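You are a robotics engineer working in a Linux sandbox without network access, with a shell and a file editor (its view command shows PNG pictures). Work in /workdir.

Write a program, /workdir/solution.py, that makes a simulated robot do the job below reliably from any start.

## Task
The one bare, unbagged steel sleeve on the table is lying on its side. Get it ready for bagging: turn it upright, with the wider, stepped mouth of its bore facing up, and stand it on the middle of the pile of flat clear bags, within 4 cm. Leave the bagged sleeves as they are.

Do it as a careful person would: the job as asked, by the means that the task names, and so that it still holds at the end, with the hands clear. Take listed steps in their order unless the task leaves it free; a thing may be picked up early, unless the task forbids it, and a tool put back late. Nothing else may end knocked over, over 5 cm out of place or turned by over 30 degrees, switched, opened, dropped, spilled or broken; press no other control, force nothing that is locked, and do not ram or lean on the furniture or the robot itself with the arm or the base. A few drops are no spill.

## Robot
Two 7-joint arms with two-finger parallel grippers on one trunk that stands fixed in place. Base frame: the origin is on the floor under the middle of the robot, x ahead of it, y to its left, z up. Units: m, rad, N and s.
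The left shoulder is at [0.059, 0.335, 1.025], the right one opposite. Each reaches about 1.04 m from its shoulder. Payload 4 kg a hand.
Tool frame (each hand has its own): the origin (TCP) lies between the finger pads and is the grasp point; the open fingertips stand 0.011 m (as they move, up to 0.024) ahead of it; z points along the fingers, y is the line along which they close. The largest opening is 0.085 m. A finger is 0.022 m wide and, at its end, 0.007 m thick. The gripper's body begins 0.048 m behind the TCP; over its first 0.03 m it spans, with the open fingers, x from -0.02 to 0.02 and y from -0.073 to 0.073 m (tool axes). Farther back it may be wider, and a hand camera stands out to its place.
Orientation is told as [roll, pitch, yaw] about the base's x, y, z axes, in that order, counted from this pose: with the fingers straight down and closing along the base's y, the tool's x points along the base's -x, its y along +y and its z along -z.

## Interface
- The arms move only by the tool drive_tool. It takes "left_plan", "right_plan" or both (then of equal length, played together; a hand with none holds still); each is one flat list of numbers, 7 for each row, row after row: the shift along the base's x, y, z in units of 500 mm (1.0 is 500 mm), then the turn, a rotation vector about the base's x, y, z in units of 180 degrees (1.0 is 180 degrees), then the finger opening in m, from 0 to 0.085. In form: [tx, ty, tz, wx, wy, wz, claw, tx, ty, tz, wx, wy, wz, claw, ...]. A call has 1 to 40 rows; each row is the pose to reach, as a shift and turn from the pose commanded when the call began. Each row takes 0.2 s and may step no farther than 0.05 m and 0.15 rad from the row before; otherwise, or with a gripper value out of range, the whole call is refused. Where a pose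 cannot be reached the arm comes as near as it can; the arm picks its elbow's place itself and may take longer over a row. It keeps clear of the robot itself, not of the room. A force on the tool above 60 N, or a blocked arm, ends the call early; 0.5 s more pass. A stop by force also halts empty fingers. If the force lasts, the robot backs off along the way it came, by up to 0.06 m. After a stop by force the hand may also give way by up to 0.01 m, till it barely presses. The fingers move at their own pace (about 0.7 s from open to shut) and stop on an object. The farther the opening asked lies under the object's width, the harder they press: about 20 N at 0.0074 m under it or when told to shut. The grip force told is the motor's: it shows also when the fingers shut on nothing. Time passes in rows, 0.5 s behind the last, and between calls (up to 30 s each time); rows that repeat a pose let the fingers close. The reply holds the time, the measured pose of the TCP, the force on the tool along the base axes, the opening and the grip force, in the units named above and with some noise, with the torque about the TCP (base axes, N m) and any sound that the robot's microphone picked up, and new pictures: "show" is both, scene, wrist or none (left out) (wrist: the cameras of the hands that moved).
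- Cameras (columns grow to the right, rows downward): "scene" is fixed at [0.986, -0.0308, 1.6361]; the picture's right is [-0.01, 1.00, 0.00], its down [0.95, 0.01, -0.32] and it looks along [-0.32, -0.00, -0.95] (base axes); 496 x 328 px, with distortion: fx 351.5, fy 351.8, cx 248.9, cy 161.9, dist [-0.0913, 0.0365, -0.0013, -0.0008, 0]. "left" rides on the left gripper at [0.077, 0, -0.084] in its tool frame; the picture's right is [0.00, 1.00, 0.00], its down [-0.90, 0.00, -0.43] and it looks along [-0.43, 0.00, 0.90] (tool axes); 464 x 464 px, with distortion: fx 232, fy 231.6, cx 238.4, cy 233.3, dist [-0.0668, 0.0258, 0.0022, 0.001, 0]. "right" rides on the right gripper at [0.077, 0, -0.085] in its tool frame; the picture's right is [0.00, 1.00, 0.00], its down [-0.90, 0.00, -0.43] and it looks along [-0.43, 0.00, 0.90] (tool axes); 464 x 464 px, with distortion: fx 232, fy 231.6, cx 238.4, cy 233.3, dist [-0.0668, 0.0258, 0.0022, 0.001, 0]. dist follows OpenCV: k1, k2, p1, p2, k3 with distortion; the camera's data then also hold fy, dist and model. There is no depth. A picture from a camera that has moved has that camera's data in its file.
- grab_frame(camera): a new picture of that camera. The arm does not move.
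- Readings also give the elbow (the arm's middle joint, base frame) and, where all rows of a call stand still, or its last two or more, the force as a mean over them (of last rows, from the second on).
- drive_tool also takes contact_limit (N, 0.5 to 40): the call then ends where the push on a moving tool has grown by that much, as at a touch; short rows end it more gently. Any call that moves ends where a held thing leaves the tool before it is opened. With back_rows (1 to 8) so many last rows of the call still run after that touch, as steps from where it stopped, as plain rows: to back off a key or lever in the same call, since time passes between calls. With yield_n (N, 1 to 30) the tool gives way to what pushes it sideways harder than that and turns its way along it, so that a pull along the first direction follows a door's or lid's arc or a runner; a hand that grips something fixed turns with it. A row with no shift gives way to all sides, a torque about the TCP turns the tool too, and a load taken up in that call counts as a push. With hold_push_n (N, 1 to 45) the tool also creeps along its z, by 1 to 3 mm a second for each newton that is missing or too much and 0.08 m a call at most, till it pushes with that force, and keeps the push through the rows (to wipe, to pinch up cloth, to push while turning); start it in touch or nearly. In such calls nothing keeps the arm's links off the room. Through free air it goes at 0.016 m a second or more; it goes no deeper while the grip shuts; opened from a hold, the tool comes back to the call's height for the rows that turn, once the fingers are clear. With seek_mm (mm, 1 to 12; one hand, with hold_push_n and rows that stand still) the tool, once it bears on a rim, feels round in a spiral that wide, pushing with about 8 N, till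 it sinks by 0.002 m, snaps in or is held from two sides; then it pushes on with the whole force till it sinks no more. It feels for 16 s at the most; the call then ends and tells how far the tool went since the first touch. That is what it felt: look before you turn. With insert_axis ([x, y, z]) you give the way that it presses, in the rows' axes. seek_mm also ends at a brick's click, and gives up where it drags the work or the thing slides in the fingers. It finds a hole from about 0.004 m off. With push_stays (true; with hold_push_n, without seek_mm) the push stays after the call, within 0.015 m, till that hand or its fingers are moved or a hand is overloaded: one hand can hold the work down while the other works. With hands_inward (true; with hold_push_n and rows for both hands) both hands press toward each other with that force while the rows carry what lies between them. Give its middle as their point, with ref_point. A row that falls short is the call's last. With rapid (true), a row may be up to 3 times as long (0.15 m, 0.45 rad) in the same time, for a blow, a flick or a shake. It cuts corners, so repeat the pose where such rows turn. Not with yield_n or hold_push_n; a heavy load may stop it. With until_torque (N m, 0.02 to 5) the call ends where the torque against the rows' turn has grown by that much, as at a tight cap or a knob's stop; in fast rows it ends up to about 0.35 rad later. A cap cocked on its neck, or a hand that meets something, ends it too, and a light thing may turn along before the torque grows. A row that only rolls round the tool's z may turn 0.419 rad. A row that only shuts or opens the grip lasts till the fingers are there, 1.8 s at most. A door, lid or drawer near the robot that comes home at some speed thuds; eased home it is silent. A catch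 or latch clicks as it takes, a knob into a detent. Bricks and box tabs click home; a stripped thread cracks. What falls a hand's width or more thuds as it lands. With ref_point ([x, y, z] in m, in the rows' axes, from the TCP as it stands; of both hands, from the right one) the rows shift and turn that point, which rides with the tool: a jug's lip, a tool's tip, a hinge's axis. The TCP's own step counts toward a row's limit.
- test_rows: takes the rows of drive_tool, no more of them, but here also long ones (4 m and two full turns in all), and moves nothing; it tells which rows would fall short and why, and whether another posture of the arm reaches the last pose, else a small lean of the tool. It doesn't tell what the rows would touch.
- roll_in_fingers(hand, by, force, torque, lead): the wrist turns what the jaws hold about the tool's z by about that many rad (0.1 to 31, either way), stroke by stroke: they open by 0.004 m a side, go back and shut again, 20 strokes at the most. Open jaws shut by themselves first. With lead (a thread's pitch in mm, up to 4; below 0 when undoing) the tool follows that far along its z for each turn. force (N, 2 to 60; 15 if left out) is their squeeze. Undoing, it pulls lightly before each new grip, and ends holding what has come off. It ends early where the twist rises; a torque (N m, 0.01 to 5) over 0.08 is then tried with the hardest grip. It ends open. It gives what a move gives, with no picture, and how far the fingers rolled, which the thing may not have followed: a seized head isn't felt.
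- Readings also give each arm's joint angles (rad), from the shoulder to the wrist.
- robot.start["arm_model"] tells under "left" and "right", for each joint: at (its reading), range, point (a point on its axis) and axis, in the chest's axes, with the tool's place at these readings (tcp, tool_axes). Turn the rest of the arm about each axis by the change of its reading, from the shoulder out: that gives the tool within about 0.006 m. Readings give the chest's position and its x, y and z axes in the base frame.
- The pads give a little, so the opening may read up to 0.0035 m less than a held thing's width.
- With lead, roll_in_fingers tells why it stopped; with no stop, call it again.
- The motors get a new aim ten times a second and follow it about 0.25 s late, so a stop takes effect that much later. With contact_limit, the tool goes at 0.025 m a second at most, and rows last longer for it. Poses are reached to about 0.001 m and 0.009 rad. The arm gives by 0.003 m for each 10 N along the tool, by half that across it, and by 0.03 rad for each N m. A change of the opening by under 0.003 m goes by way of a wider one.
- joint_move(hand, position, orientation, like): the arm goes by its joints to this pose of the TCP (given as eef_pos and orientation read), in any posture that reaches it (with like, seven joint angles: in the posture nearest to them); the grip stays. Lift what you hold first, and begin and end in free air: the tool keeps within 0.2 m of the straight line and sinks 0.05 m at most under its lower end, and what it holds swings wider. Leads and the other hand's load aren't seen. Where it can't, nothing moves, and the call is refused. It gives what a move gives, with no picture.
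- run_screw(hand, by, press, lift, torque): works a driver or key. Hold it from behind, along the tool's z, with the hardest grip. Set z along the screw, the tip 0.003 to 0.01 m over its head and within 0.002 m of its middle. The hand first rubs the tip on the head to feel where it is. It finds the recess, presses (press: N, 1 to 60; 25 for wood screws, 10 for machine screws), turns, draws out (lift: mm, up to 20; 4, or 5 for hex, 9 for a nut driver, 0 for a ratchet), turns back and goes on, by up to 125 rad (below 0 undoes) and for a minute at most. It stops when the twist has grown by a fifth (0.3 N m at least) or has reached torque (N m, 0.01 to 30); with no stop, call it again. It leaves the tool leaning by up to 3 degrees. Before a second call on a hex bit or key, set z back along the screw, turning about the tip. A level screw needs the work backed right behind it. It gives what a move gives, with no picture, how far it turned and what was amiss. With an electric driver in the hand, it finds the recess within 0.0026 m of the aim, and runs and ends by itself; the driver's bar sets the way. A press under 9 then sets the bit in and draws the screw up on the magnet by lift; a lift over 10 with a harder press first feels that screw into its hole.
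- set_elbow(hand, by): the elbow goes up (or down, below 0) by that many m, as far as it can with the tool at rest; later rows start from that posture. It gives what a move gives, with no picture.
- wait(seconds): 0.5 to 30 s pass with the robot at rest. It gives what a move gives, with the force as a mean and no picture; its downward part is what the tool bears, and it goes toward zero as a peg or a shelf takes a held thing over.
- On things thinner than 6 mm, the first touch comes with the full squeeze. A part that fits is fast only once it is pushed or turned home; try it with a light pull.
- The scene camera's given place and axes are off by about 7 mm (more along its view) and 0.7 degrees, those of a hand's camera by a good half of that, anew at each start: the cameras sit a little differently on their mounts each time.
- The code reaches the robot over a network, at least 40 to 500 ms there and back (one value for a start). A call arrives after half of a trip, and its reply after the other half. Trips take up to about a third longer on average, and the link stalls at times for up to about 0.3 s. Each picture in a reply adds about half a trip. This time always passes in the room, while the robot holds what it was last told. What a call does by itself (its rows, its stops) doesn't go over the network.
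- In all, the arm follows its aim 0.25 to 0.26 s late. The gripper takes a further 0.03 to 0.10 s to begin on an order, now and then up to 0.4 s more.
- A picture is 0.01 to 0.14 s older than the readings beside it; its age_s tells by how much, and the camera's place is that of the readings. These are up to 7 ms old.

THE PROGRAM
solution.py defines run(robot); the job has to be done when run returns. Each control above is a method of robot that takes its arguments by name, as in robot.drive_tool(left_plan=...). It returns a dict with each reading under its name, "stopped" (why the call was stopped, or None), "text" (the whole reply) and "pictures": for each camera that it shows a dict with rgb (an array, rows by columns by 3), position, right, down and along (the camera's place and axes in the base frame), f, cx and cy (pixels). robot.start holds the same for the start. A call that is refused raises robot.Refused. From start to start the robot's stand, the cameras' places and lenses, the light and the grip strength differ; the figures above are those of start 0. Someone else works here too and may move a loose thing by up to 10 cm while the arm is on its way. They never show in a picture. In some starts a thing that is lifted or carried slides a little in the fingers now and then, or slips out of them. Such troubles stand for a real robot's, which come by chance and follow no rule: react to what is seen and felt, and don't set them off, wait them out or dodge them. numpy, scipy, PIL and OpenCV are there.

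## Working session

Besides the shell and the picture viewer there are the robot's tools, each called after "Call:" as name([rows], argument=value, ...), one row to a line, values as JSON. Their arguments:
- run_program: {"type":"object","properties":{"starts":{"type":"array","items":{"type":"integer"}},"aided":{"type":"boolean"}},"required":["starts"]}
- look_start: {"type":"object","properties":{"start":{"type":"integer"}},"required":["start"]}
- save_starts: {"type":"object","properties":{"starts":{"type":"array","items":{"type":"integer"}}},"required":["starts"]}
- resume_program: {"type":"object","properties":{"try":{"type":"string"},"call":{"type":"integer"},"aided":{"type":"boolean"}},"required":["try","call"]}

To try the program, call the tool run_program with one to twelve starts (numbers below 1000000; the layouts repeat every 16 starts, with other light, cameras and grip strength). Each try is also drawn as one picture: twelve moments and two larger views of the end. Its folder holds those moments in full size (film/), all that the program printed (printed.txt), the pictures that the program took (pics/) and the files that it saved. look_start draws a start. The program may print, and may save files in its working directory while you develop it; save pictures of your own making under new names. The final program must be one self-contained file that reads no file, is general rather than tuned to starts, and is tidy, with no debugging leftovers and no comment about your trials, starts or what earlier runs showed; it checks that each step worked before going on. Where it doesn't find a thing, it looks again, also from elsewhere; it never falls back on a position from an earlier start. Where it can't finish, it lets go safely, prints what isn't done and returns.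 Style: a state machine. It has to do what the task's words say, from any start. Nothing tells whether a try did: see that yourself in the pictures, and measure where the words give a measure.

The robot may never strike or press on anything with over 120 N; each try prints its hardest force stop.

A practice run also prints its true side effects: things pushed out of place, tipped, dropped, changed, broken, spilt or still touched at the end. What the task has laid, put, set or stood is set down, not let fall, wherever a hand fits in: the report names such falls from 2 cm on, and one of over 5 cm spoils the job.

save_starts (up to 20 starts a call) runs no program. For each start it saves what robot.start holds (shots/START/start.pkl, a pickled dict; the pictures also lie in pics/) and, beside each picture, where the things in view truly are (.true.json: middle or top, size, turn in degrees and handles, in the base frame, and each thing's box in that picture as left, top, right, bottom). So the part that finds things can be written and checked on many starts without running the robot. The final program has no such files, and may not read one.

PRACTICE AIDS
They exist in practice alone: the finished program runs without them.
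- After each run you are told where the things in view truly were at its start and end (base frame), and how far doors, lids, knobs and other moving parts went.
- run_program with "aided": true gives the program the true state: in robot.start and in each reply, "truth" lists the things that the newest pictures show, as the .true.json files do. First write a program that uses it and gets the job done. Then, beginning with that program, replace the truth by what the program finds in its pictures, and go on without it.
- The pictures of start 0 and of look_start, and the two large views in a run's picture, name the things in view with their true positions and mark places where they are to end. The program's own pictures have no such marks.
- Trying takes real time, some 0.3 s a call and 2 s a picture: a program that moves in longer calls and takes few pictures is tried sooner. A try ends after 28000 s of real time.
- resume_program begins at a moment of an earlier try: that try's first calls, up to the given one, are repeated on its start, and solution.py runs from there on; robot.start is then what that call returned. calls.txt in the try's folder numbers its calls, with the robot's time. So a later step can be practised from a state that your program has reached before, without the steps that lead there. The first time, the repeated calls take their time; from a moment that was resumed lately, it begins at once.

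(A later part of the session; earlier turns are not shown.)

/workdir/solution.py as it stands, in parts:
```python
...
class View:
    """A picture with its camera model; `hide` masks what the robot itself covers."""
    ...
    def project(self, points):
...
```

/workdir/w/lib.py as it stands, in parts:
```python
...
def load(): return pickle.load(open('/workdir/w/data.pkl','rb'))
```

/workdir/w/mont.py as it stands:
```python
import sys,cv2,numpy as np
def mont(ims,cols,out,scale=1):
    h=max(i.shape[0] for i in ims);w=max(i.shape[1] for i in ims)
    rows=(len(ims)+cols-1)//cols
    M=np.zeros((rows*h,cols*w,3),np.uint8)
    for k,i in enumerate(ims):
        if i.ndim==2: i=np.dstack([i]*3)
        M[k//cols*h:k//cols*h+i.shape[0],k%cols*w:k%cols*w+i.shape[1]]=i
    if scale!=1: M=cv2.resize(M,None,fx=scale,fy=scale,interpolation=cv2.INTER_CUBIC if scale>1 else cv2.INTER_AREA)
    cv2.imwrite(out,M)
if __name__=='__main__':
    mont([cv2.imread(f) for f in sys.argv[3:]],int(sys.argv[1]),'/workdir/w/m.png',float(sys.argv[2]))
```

Call:
run_program(starts=[139,140,141,142,143,144,145,146,147,148,149,150])

```text
start 139: the program ran to its end; ended at 70 s after 27 calls; force stops 0; side effects: none; picture: runs/022_start139/film.png
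truly, at the start (base frame, m): bare steel sleeve middle [0.818, 0.009, 0.802], turned -103.0 degrees; pile of clear bags top [0.822, 0.038, 0.768], turned -96.0 degrees; bagged steel sleeve middle [0.809, 0.36, 0.804], turned -128.0 degrees; bagged steel sleeve middle [0.796, 0.394, 0.804], turned -160.0 degrees; bagged steel sleeve middle [0.822, 0.326, 0.804], turned -160.0 degrees; bagged steel sleeve middle [0.784, 0.429, 0.804], turned 20.0 degrees; bagged steel sleeve middle [0.834, 0.291, 0.804], turned -160.0 degrees; bagged steel sleeve middle [0.771, 0.463, 0.804], turned 52.0 degrees; bagged steel sleeve middle [0.758, 0.497, 0.804], turned -160.0 degrees; bagged steel sleeve middle [0.841, 0.118, 0.785], turned -90.0 degrees; bagged steel sleeve middle [0.876, 0.385, 0.804], turned 20.0 degrees; bagged steel sleeve middle [0.863, 0.419, 0.804], turned 20.0 degrees; bagged steel sleeve middle [0.888, 0.351, 0.804], turned -160.0 degrees; bagged steel sleeve middle [0.85, 0.454, 0.804], turned 20.0 degrees; bagged steel sleeve middle [0.901, 0.316, 0.804], turned 20.0 degrees; bagged steel sleeve middle [0.837, 0.488, 0.804], turned -160.0 degrees
truly, at the end (base frame, m): bare steel sleeve middle [0.822, 0.033, 0.786], turned 136.0 degrees; pile of clear bags top [0.822, 0.038, 0.768], turned -96.0 degrees; counter's clear key middle [0.703, -0.478, 0.794], slid to -0.0 (shut 0.0, open 0.002); counter's plus key middle [0.703, -0.512, 0.794], slid to -0.0 (shut 0.0, open 0.002); piece counter middle [0.725, -0.495, 0.779], turned -90.0 degrees; bagged steel sleeve middle [0.771, 0.463, 0.804], turned 52.0 degrees; bagged steel sleeve middle [0.784, 0.429, 0.804], turned 20.0 degrees; bagged steel sleeve middle [0.758, 0.497, 0.804], turned -160.0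 degrees; bagged steel sleeve middle [0.796, 0.394, 0.804], turned -160.0 degrees; bagged steel sleeve middle [0.809, 0.36, 0.804], turned -128.0 degrees; bagged steel sleeve middle [0.822, 0.326, 0.804], turned -160.0 degrees
truly, parts that move: counter's clear key slides from 0 (shut) to 2 (open) mm: -0 at the start, -0 to -0 on the way, -0 at the end; counter's plus key slides from 0 (shut) to 2 (open) mm: -0 at the start, -0 to -0 on the way, -0 at the end
Done: the sleeve stands on the middle of the pile, stepped mouth up.

start 140: the program ran to its end; ended at 111 s after 49 calls; force stops 0; side effects: none; picture: runs/022_start140/film.png
truly, at the start (base frame, m): bare steel sleeve middle [0.868, 0.059, 0.802], turned -103.0 degrees; pile of clear bags top [0.872, 0.088, 0.768], turned -96.0 degrees; counter's clear key middle [0.753, -0.428, 0.794], slid to -0.0 (shut 0.0, open 0.002); counter's plus key middle [0.753, -0.462, 0.794], slid to -0.0 (shut 0.0, open 0.002)
truly, at the end (base frame, m): bare steel sleeve middle [0.868, 0.074, 0.786], turned 117.0 degrees; pile of clear bags top [0.872, 0.088, 0.768], turned -96.0 degrees; counter's clear key middle [0.753, -0.428, 0.794], slid to -0.0 (shut 0.0, open 0.002); counter's plus key middle [0.753, -0.462, 0.794], slid to -0.0 (shut 0.0, open 0.002); piece counter middle [0.775, -0.445, 0.779], turned -90.0 degrees
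truly, parts that move: counter's clear key slides from 0 (shut) to 2 (open) mm: -0 at the start, -0 to -0 on the way, -0 at the end; counter's plus key slides from 0 (shut) to 2 (open) mm: -0 at the start, -0 to -0 on the way, -0 at the end
Done: the sleeve stands on the middle of the pile, stepped mouth up.

start 141: the program ran to its end; ended at 65 s after 27 calls; force stops 0; side effects: none; picture: runs/022_start141/film.png
truly, at the start (base frame, m): bare steel sleeve middle [0.818, 0.009, 0.802], turned -103.0 degrees; pile of clear bags top [0.822, 0.038, 0.768], turned -96.0 degrees; bagged steel sleeve middle [0.809, 0.36, 0.804], turned -128.0 degrees; bagged steel sleeve middle [0.822, 0.326, 0.804], turned -160.0 degrees; bagged steel sleeve middle [0.796, 0.394, 0.804], turned -160.0 degrees; bagged steel sleeve middle [0.834, 0.291, 0.804], turned -160.0 degrees; bagged steel sleeve middle [0.784, 0.429, 0.804], turned 20.0 degrees; flat clear bag middle [0.818, 0.006, 0.767]; bagged steel sleeve middle [0.771, 0.463, 0.804], turned 52.0 degrees; flat clear bag middle [0.82, 0.017, 0.768]; counter's clear key middle [0.703, -0.478, 0.794], slid to -0.0 (shut 0.0, open 0.002); bagged steel sleeve middle [0.758, 0.497, 0.804], turned -160.0 degrees; bagged steel sleeve middle [0.841, 0.118, 0.785], turned -90.0 degrees; flat clear bag middle [0.823, 0.039, 0.766]
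truly, at the end (base frame, m): bare steel sleeve middle [0.82, 0.03, 0.786], turned 147.0 degrees; pile of clear bags top [0.822, 0.038, 0.768], turned -96.0 degrees; counter's clear key middle [0.703, -0.478, 0.794], slid to -0.0 (shut 0.0, open 0.002); counter's plus key middle [0.703, -0.512, 0.794], slid to -0.0 (shut 0.0, open 0.002); piece counter middle [0.725, -0.495, 0.779], turned -90.0 degrees; bagged steel sleeve middle [0.771, 0.463, 0.804], turned 52.0 degrees; bagged steel sleeve middle [0.784, 0.429, 0.804], turned 20.0 degrees; bagged steel sleeve middle [0.758, 0.497, 0.804], turned -160.0 degrees; bagged steel sleeve middle [0.796, 0.394, 0.804], turned -160.0 degrees; bagged steel sleeve middle [0.809, 0.36, 0.804], turned -128.0 degrees; bagged steel sleeve middle [0.822, 0.326, 0.804], turned -160.0 degrees
truly, parts that move: counter's clear key slides from 0 (shut) to 2 (open) mm: -0 at the start, -0 to -0 on the way, -0 at the end; counter's plus key slides from 0 (shut) to 2 (open) mm: -0 at the start, -0 to -0 on the way, -0 at the end
Done: the sleeve stands on the middle of the pile, stepped mouth up.

start 142: the program ran to its end; ended at 88 s after 38 calls; force stops 0; side effects: none; picture: runs/022_start142/film.png
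truly, at the start (base frame, m): bare steel sleeve middle [0.868, 0.059, 0.802], turned -103.0 degrees; pile of clear bags top [0.872, 0.088, 0.768], turned -96.0 degrees; bagged steel sleeve middle [0.846, 0.444, 0.804], turned -160.0 degrees; bagged steel sleeve middle [0.834, 0.479, 0.804], turned 20.0 degrees; bagged steel sleeve middle [0.859, 0.41, 0.804], turned -128.0 degrees; bagged steel sleeve middle [0.821, 0.513, 0.804], turned 52.0 degrees; bagged steel sleeve middle [0.872, 0.376, 0.804], turned -160.0 degrees; bagged steel sleeve middle [0.808, 0.547, 0.804], turned -160.0 degrees; bagged steel sleeve middle [0.885, 0.341, 0.804], turned -160.0 degrees; counter's clear key middle [0.753, -0.428, 0.794], slid to -0.0 (shut 0.0, open 0.002); bagged steel sleeve middle [0.913, 0.469, 0.804], turned 20.0 degrees; bagged steel sleeve middle [0.9, 0.504, 0.804], turned 20.0 degrees; bagged steel sleeve middle [0.926, 0.435, 0.804], turned 20.0 degrees; bagged steel sleeve middle [0.891, 0.168, 0.785], turned -90.0 degrees; bagged steel sleeve middle [0.887, 0.538, 0.804], turned -160.0 degrees; flat clear bag middle [0.868, 0.056, 0.767]
truly, at the end (base frame, m): bare steel sleeve middle [0.866, 0.072, 0.786], turned 118.0 degrees; pile of clear bags top [0.872, 0.088, 0.768], turned -96.0 degrees; counter's clear key middle [0.753, -0.428, 0.794], slid to -0.0 (shut 0.0, open 0.002); counter's plus key middle [0.753, -0.462, 0.794], slid to -0.0 (shut 0.0, open 0.002); piece counter middle [0.775, -0.445, 0.779], turned -90.0 degrees
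truly, parts that move: counter's clear key slides from 0 (shut) to 2 (open) mm: -0 at the start, -0 to -0 on the way, -0 at the end; counter's plus key slides from 0 (shut) to 2 (open) mm: -0 at the start, -0 to -0 on the way, -0 at the end
Done: the sleeve stands on the middle of the pile, stepped mouth up.

start 143: the program ran to its end; ended at 68 s after 29 calls; force stops 0; side effects: none; picture: runs/022_start143/film.png
truly, at the start (base frame, m): bare steel sleeve middle [0.818, 0.009, 0.802], turned -103.0 degrees; counter's clear key middle [0.703, -0.478, 0.794], slid to -0.0 (shut 0.0, open 0.002); counter's plus key middle [0.703, -0.512, 0.794], slid to -0.0 (shut 0.0, open 0.002); piece counter middle [0.725, -0.495, 0.779], turned -90.0 degrees; bagged steel sleeve middle [0.809, 0.36, 0.804], turned -128.0 degrees; bagged steel sleeve middle [0.822, 0.326, 0.804], turned -160.0 degrees; bagged steel sleeve middle [0.796, 0.394, 0.804], turned -160.0 degrees; bagged steel sleeve middle [0.834, 0.291, 0.804], turned -160.0 degrees; bagged steel sleeve middle [0.784, 0.429, 0.804], turned 20.0 degrees; bagged steel sleeve middle [0.771, 0.463, 0.804], turned 52.0 degrees
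truly, at the end (base frame, m): bare steel sleeve middle [0.82, 0.03, 0.786], turned 142.0 degrees; pile of clear bags top [0.822, 0.038, 0.768], turned -96.0 degrees; counter's clear key middle [0.703, -0.478, 0.794], slid to -0.0 (shut 0.0, open 0.002); counter's plus key middle [0.703, -0.512, 0.794], slid to -0.0 (shut 0.0, open 0.002); piece counter middle [0.725, -0.495, 0.779], turned -90.0 degrees; bagged steel sleeve middle [0.771, 0.463, 0.804], turned 52.0 degrees; bagged steel sleeve middle [0.784, 0.429, 0.804], turned 20.0 degrees; bagged steel sleeve middle [0.758, 0.497, 0.804], turned -160.0 degrees; bagged steel sleeve middle [0.796, 0.394, 0.804], turned -160.0 degrees; bagged steel sleeve middle [0.809, 0.36, 0.804], turned -128.0 degrees; bagged steel sleeve middle [0.822, 0.326, 0.804], turned -160.0 degrees
truly, parts that move: counter's clear key slides from 0 (shut) to 2 (open) mm: -0 at the start, -0 to -0 on the way, -0 at the end; counter's plus key slides from 0 (shut) to 2 (open) mm: -0 at the start, -0 to -0 on the way, -0 at the end
Done: the sleeve stands on the middle of the pile, stepped mouth up.

start 144: the program ran to its end; ended at 64 s after 27 calls; force stops 0; side effects: none; picture: runs/022_start144/film.png
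truly, at the start (base frame, m): bare steel sleeve middle [0.868, 0.009, 0.802], turned -103.0 degrees; pile of clear bags top [0.872, 0.038, 0.768], turned -96.0 degrees
truly, at the end (base frame, m): bare steel sleeve middle [0.869, 0.027, 0.786], turned 135.0 degrees; pile of clear bags top [0.872, 0.038, 0.768], turned -96.0 degrees; counter's clear key middle [0.753, -0.478, 0.794], slid to -0.0 (shut 0.0, open 0.002); counter's plus key middle [0.753, -0.512, 0.794], slid to -0.0 (shut 0.0, open 0.002); piece counter middle [0.775, -0.495, 0.779], turned -90.0 degrees
truly, parts that move: counter's clear key slides from 0 (shut) to 2 (open) mm: -0 at the start, -0 to -0 on the way, -0 at the end; counter's plus key slides from 0 (shut) to 2 (open) mm: -0 at the start, -0 to -0 on the way, -0 at the end
Done: the sleeve stands on the middle of the pile, stepped mouth up.

start 145: the program ran to its end; ended at 94 s after 41 calls; force stops 0; side effects: none; picture: runs/022_start145/film.png
truly, at the start (base frame, m): bare steel sleeve middle [0.868, 0.059, 0.802], turned -103.0 degrees; pile of clear bags top [0.872, 0.088, 0.768], turned -96.0 degrees; counter's clear key middle [0.753, -0.428, 0.794], slid to -0.0 (shut 0.0, open 0.002); counter's plus key middle [0.753, -0.462, 0.794], slid to -0.0 (shut 0.0, open 0.002); piece counter middle [0.775, -0.445, 0.779], turned -90.0 degrees
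truly, at the end (base frame, m): bare steel sleeve middle [0.868, 0.074, 0.786], turned 123.0 degrees; pile of clear bags top [0.872, 0.088, 0.768], turned -96.0 degrees; counter's clear key middle [0.753, -0.428, 0.794], slid to -0.0 (shut 0.0, open 0.002); counter's plus key middle [0.753, -0.462, 0.794], slid to -0.0 (shut 0.0, open 0.002); piece counter middle [0.775, -0.445, 0.779], turned -90.0 degrees
truly, parts that move: counter's clear key slides from 0 (shut) to 2 (open) mm: -0 at the start, -0 to -0 on the way, -0 at the end; counter's plus key slides from 0 (shut) to 2 (open) mm: -0 at the start, -0 to -0 on the way, -0 at the end
Done: the sleeve stands on the middle of the pile, stepped mouth up.

start 146: the program ran to its end; ended at 70 s after 29 calls; force stops 0; side effects: none; picture: runs/022_start146/film.png
truly, at the start (base frame, m): bare steel sleeve middle [0.818, 0.009, 0.802], turned -103.0 degrees; pile of clear bags top [0.822, 0.038, 0.768], turned -96.0 degrees; bagged steel sleeve middle [0.822, 0.326, 0.804], turned -160.0 degrees; bagged steel sleeve middle [0.834, 0.291, 0.804], turned -160.0 degrees; bagged steel sleeve middle [0.809, 0.36, 0.804], turned -128.0 degrees; bagged steel sleeve middle [0.796, 0.394, 0.804], turned -160.0 degrees; bagged steel sleeve middle [0.841, 0.118, 0.785], turned -90.0 degrees; bagged steel sleeve middle [0.784, 0.429, 0.804], turned 20.0 degrees; counter's clear key middle [0.703, -0.478, 0.794], slid to -0.0 (shut 0.0, open 0.002); bagged steel sleeve middle [0.771, 0.463, 0.804], turned 52.0 degrees; flat clear bag middle [0.823, 0.039, 0.766]; flat clear bag middle [0.82, 0.017, 0.768]; counter's plus key middle [0.703, -0.512, 0.794], slid to -0.0 (shut 0.0, open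 0.002); flat clear bag middle [0.818, 0.006, 0.767]; bagged steel sleeve middle [0.758, 0.497, 0.804], turned -160.0 degrees; piece counter middle [0.725, -0.495, 0.779], turned -90.0 degrees
truly, at the end (base frame, m): bare steel sleeve middle [0.818, 0.032, 0.786], turned 141.0 degrees; pile of clear bags top [0.822, 0.038, 0.768], turned -96.0 degrees; counter's clear key middle [0.703, -0.478, 0.794], slid to -0.0 (shut 0.0, open 0.002); counter's plus key middle [0.703, -0.512, 0.794], slid to -0.0 (shut 0.0, open 0.002); piece counter middle [0.725, -0.495, 0.779], turned -90.0 degrees; bagged steel sleeve middle [0.771, 0.463, 0.804], turned 52.0 degrees; bagged steel sleeve middle [0.784, 0.429, 0.804], turned 20.0 degrees; bagged steel sleeve middle [0.758, 0.497, 0.804], turned -160.0 degrees; bagged steel sleeve middle [0.796, 0.394, 0.804], turned -160.0 degrees; bagged steel sleeve middle [0.809, 0.36, 0.804], turned -128.0 degrees; bagged steel sleeve middle [0.822, 0.326, 0.804], turned -160.0 degrees
truly, parts that move: counter's clear key slides from 0 (shut) to 2 (open) mm: -0 at the start, -0 to -0 on the way, -0 at the end; counter's plus key slides from 0 (shut) to 2 (open) mm: -0 at the start, -0 to -0 on the way, -0 at the end
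Done: the sleeve stands on the middle of the pile, stepped mouth up.

start 147: the program ran to its end; ended at 68 s after 29 calls; force stops 0; side effects: none; picture: runs/022_start147/film.png
truly, at the start (base frame, m): bare steel sleeve middle [0.868, 0.009, 0.802], turned -103.0 degrees; pile of clear bags top [0.872, 0.038, 0.768], turned -96.0 degrees
truly, at the end (base frame, m): bare steel sleeve middle [0.87, 0.029, 0.786], turned 144.0 degrees; pile of clear bags top [0.872, 0.038, 0.768], turned -96.0 degrees; counter's clear key middle [0.753, -0.478, 0.794], slid to -0.0 (shut 0.0, open 0.002); counter's plus key middle [0.753, -0.512, 0.794], slid to -0.0 (shut 0.0, open 0.002); piece counter middle [0.775, -0.495, 0.779], turned -90.0 degrees
truly, parts that move: counter's clear key slides from 0 (shut) to 2 (open) mm: -0 at the start, -0 to -0 on the way, -0 at the end; counter's plus key slides from 0 (shut) to 2 (open) mm: -0 at the start, -0 to -0 on the way, -0 at the end
Done: the sleeve stands on the middle of the pile, stepped mouth up.

start 148: the program ran to its end; ended at 111 s after 51 calls; force stops 0; side effects: none; picture: runs/022_start148/film.png
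truly, at the start (base frame, m): bare steel sleeve middle [0.868, 0.059, 0.802], turned -103.0 degrees; bagged steel sleeve middle [0.872, 0.376, 0.804], turned -160.0 degrees; bagged steel sleeve middle [0.859, 0.41, 0.804], turned -128.0 degrees; bagged steel sleeve middle [0.885, 0.341, 0.804], turned -160.0 degrees; bagged steel sleeve middle [0.846, 0.444, 0.804], turned -160.0 degrees; bagged steel sleeve middle [0.834, 0.479, 0.804], turned 20.0 degrees; bagged steel sleeve middle [0.891, 0.168, 0.785], turned -90.0 degrees; bagged steel sleeve middle [0.821, 0.513, 0.804], turned 52.0 degrees; bagged steel sleeve middle [0.808, 0.547, 0.804], turned -160.0 degrees; flat clear bag middle [0.873, 0.089, 0.766]; flat clear bag middle [0.87, 0.067, 0.768]; flat clear bag middle [0.868, 0.056, 0.767]; bagged steel sleeve middle [0.938, 0.401, 0.804], turned -160.0 degrees; bagged steel sleeve middle [0.926, 0.435, 0.804], turned 20.0 degrees; bagged steel sleeve middle [0.951, 0.366, 0.804], turned 20.0 degrees; counter's clear key middle [0.753, -0.428, 0.794], slid to -0.0 (shut 0.0, open 0.002)
truly, at the end (base frame, m): bare steel sleeve middle [0.861, 0.077, 0.786], turned 118.0 degrees; pile of clear bags top [0.872, 0.088, 0.768], turned -96.0 degrees; counter's clear key middle [0.753, -0.428, 0.794], slid to -0.0 (shut 0.0, open 0.002); counter's plus key middle [0.753, -0.462, 0.794], slid to -0.0 (shut 0.0, open 0.002); piece counter middle [0.775, -0.445, 0.779], turned -90.0 degrees
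truly, parts that move: counter's clear key slides from 0 (shut) to 2 (open) mm: -0 at the start, -0 to -0 on the way, -0 at the end; counter's plus key slides from 0 (shut) to 2 (open) mm: -0 at the start, -0 to -0 on the way, -0 at the end
Done: the sleeve stands on the middle of the pile, stepped mouth up.

start 149: the program ran to its end; ended at 71 s after 27 calls; force stops 0; side effects: none; picture: runs/022_start149/film.png
truly, at the start (base frame, m): bare steel sleeve middle [0.818, 0.009, 0.802], turned -103.0 degrees; pile of clear bags top [0.822, 0.038, 0.768], turned -96.0 degrees; bagged steel sleeve middle [0.796, 0.394, 0.804], turned -160.0 degrees; bagged steel sleeve middle [0.809, 0.36, 0.804], turned -128.0 degrees; bagged steel sleeve middle [0.784, 0.429, 0.804], turned 20.0 degrees; bagged steel sleeve middle [0.822, 0.326, 0.804], turned -160.0 degrees; bagged steel sleeve middle [0.771, 0.463, 0.804], turned 52.0 degrees; bagged steel sleeve middle [0.834, 0.291, 0.804], turned -160.0 degrees; bagged steel sleeve middle [0.758, 0.497, 0.804], turned -160.0 degrees; counter's clear key middle [0.703, -0.478, 0.794], slid to -0.0 (shut 0.0, open 0.002); flat clear bag middle [0.818, 0.006, 0.767]; flat clear bag middle [0.82, 0.017, 0.768]; counter's plus key middle [0.703, -0.512, 0.794], slid to -0.0 (shut 0.0, open 0.002); piece counter middle [0.725, -0.495, 0.779], turned -90.0 degrees; bagged steel sleeve middle [0.863, 0.419, 0.804], turned 20.0 degrees; flat clear bag middle [0.823, 0.039, 0.766]
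truly, at the end (base frame, m): bare steel sleeve middle [0.819, 0.032, 0.786], turned 139.0 degrees; pile of clear bags top [0.822, 0.038, 0.768], turned -96.0 degrees; counter's clear key middle [0.703, -0.478, 0.794], slid to -0.0 (shut 0.0, open 0.002); counter's plus key middle [0.703, -0.512, 0.794], slid to -0.0 (shut 0.0, open 0.002); piece counter middle [0.725, -0.495, 0.779], turned -90.0 degrees; bagged steel sleeve middle [0.771, 0.463, 0.804], turned 52.0 degrees; bagged steel sleeve middle [0.784, 0.429, 0.804], turned 20.0 degrees; bagged steel sleeve middle [0.758, 0.497, 0.804], turned -160.0 degrees; bagged steel sleeve middle [0.796, 0.394, 0.804], turned -160.0 degrees; bagged steel sleeve middle [0.809, 0.36, 0.804], turned -128.0 degrees; bagged steel sleeve middle [0.822, 0.326, 0.804], turned -160.0 degrees
truly, parts that move: counter's clear key slides from 0 (shut) to 2 (open) mm: -0 at the start, -0 to -0 on the way, -0 at the end; counter's plus key slides from 0 (shut) to 2 (open) mm: -0 at the start, -0 to -0 on the way, -0 at the end
Done: the sleeve stands on the middle of the pile, stepped mouth up.

start 150: the program ran to its end; ended at 81 s after 29 calls; force stops 0; side effects: none; picture: runs/022_start150/film.png
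truly, at the start (base frame, m): bare steel sleeve middle [0.868, 0.009, 0.802], turned -103.0 degrees; pile of clear bags top [0.872, 0.038, 0.768], turned -96.0 degrees; bagged steel sleeve middle [0.846, 0.394, 0.804], turned -160.0 degrees; bagged steel sleeve middle [0.859, 0.36, 0.804], turned -128.0 degrees; bagged steel sleeve middle [0.834, 0.429, 0.804], turned 20.0 degrees; bagged steel sleeve middle [0.872, 0.326, 0.804], turned -160.0 degrees; bagged steel sleeve middle [0.821, 0.463, 0.804], turned 52.0 degrees; bagged steel sleeve middle [0.884, 0.291, 0.804], turned -160.0 degrees; bagged steel sleeve middle [0.808, 0.497, 0.804], turned -160.0 degrees; counter's clear key middle [0.753, -0.478, 0.794], slid to -0.0 (shut 0.0, open 0.002); bagged steel sleeve middle [0.913, 0.419, 0.804], turned 20.0 degrees; bagged steel sleeve middle [0.891, 0.118, 0.785], turned -90.0 degrees; bagged steel sleeve middle [0.926, 0.385, 0.804], turned 20.0 degrees; bagged steel sleeve middle [0.9, 0.454, 0.804], turned 20.0 degrees; bagged steel sleeve middle [0.938, 0.351, 0.804], turned -160.0 degrees; bagged steel sleeve middle [0.887, 0.488, 0.804], turned -160.0 degrees
truly, at the end (base frame, m): bare steel sleeve middle [0.865, 0.03, 0.786], turned 137.0 degrees; pile of clear bags top [0.872, 0.038, 0.768], turned -96.0 degrees; counter's clear key middle [0.753, -0.478, 0.794], slid to -0.0 (shut 0.0, open 0.002); counter's plus key middle [0.753, -0.512, 0.794], slid to -0.0 (shut 0.0, open 0.002); piece counter middle [0.775, -0.495, 0.779], turned -90.0 degrees
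truly, parts that move: counter's clear key slides from 0 (shut) to 2 (open) mm: -0 at the start, -0 to -0 on the way, -0 at the end; counter's plus key slides from 0 (shut) to 2 (open) mm: -0 at the start, -0 to -0 on the way, -0 at the end
Done: the sleeve stands on the middle of the pile, stepped mouth up.
```

```bash
cd /workdir; export OMP_NUM_THREADS=1; ls runs/022_start139/pics | tr '\n' ' '; echo; cat > w/chk.py <<'EOF'
from lib import *
end={139:(.822,.033,.822,.038),140:(.868,.074,.872,.088),141:(.82,.03,.822,.038),142:(.866,.072,.872,.088),143:(.82,.03,.822,.038),144:(.869,.027,.872,.038),145:(.868,.074,.872,.088),146:(.818,.032,.822,.038),147:(.87,.029,.872,.038),148:(.861,.077,.872,.088),149:(.819,.032,.822,.038),150:(.865,.03,.872,.038)}
tiles=[];rows=[]
for s,e in end.items():
    fs=sorted(glob.glob(f'../runs/022_start{s}/pics/*_left.png')+glob.glob(f'../runs/022_start{s}/pics/*_right.png'))
    p=json.load(open(fs[-1][:-3]+'json')); im=cv2.imread(fs[-1]); p['rgb']=im[:,:,::-1]; v=View(p)
    u=v.project(np.array([[e[0],e[1],.786]]))[0]
    t=cv2.resize(cv2.getRectSubPix(im,(160,160),(float(u[0]),float(u[1]))),(320,320),interpolation=cv2.INTER_CUBIC); cv2.putText(t,str(s),(5,22),0,.7,(0,0,255),2); tiles.append(t)
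    r=np.hstack([cv2.resize(cv2.imread(f)[130:430,88:388],(150,150),interpolation=cv2.INTER_AREA) for f in fs[-4:-1]]); cv2.putText(r,str(s),(5,18),0,.6,(0,0,255),2); rows.append(np.pad(r,((3,3),(6,6),(0,0))))
    print(s,'off by %.1f cm'%(100*np.hypot(e[0]-e[2],e[1]-e[3])),len(fs))
cv2.imwrite('ends.png',np.vstack([np.hstack(tiles[i:i+4]) for i in (0,4,8)]))
cv2.imwrite('carries.png',np.vstack([np.hstack(rows[i:i+3]) for i in (0,3,6,9)]))
EOF
cd w; python3 chk.py; cd ..; cat src/p[0-9]_*.py | cmp - solution.py && echo same
```

```text
000_left.json 000_left.png 000_right.json 000_right.png 000_scene.json 000_scene.png 001_scene.json 001_scene.png 008_right.json 008_right.png 013_right.json 013_right.png 020_right.json 020_right.png 023_right.json 023_right.png 026_right.json 026_right.png 031_right.json 031_right.png 037_scene.json 037_scene.png 
139 off by 0.5 cm 8
140 off by 1.5 cm 8
141 off by 0.8 cm 8
142 off by 1.7 cm 9
143 off by 0.8 cm 8
144 off by 1.1 cm 8
145 off by 1.5 cm 9
146 off by 0.7 cm 8
147 off by 0.9 cm 8
148 off by 1.6 cm 8
149 off by 0.7 cm 8
150 off by 1.1 cm 8
same
```

View /workdir/w/ends.png

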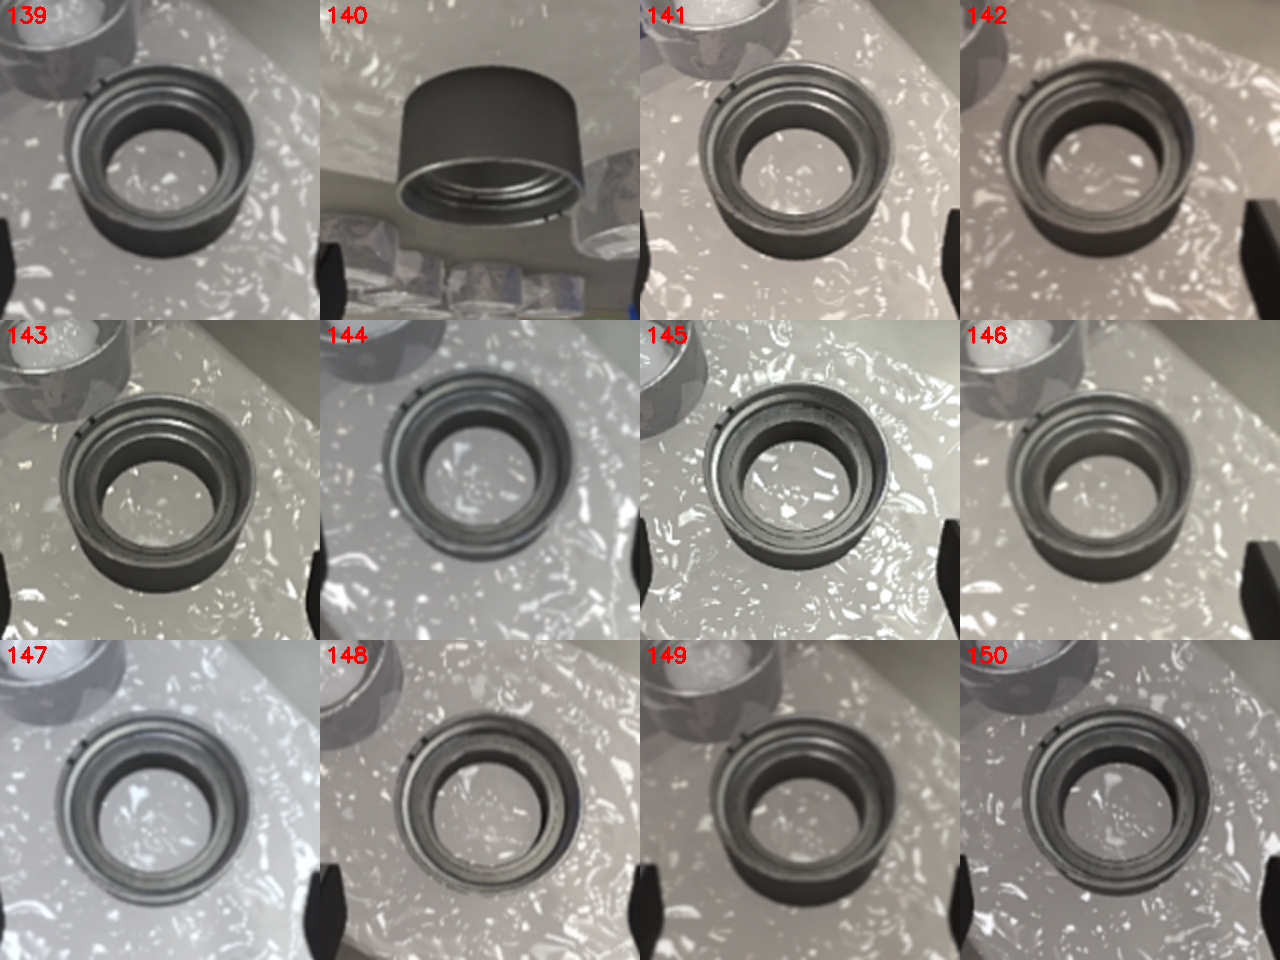

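View /workdir/w/carries.png

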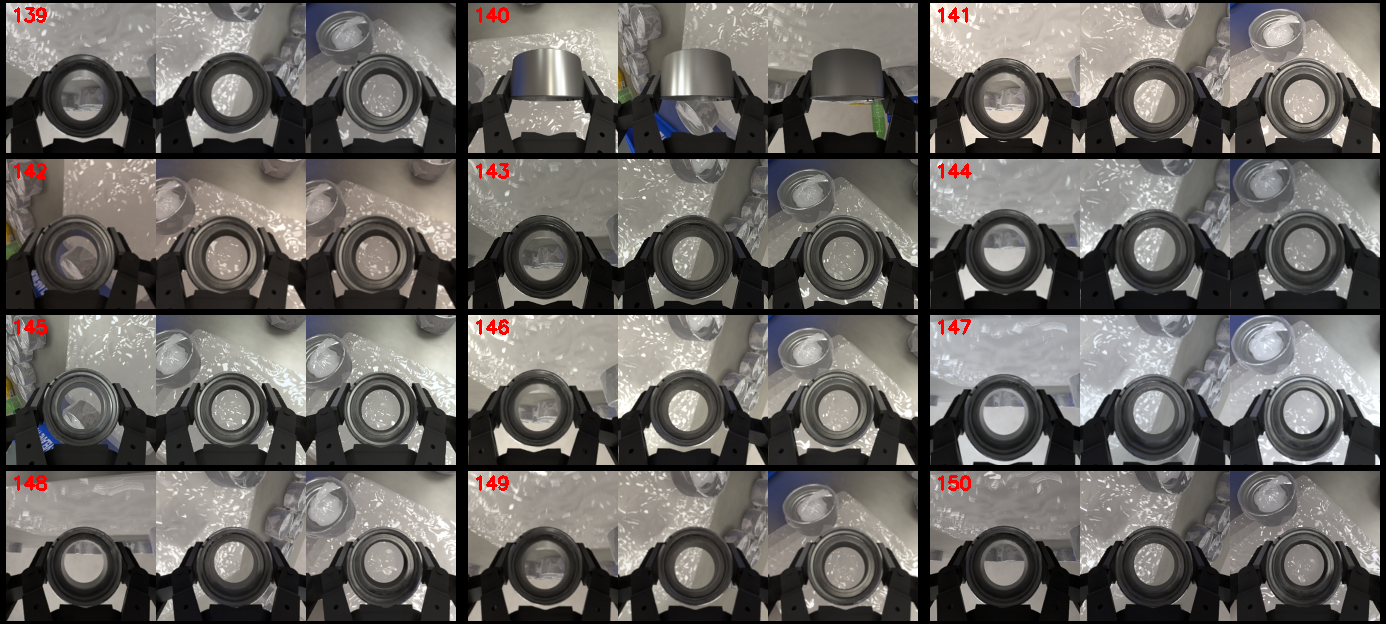

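View /workdir/runs/022_start148/film.png

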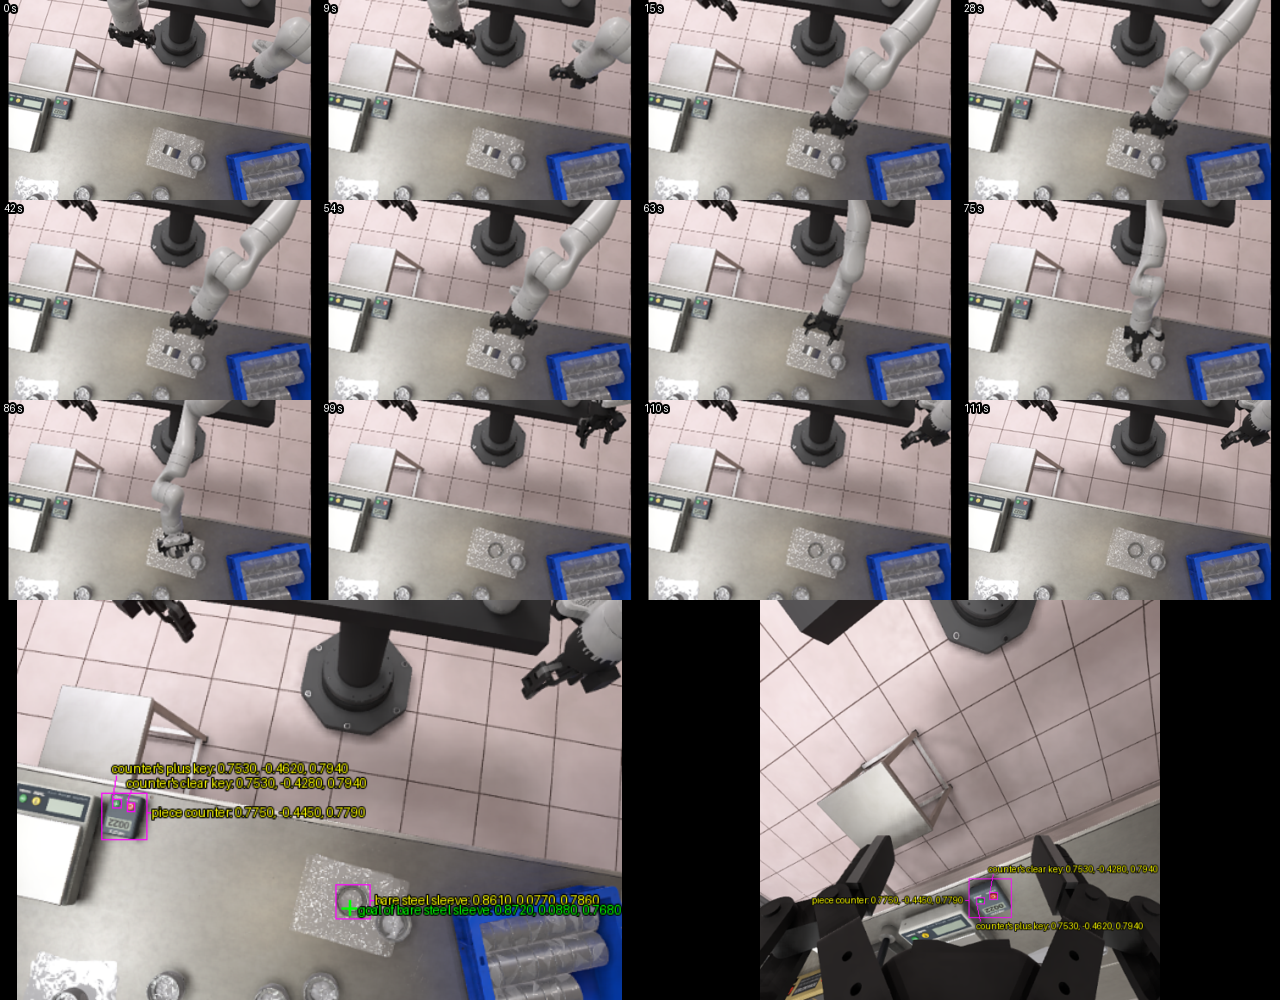

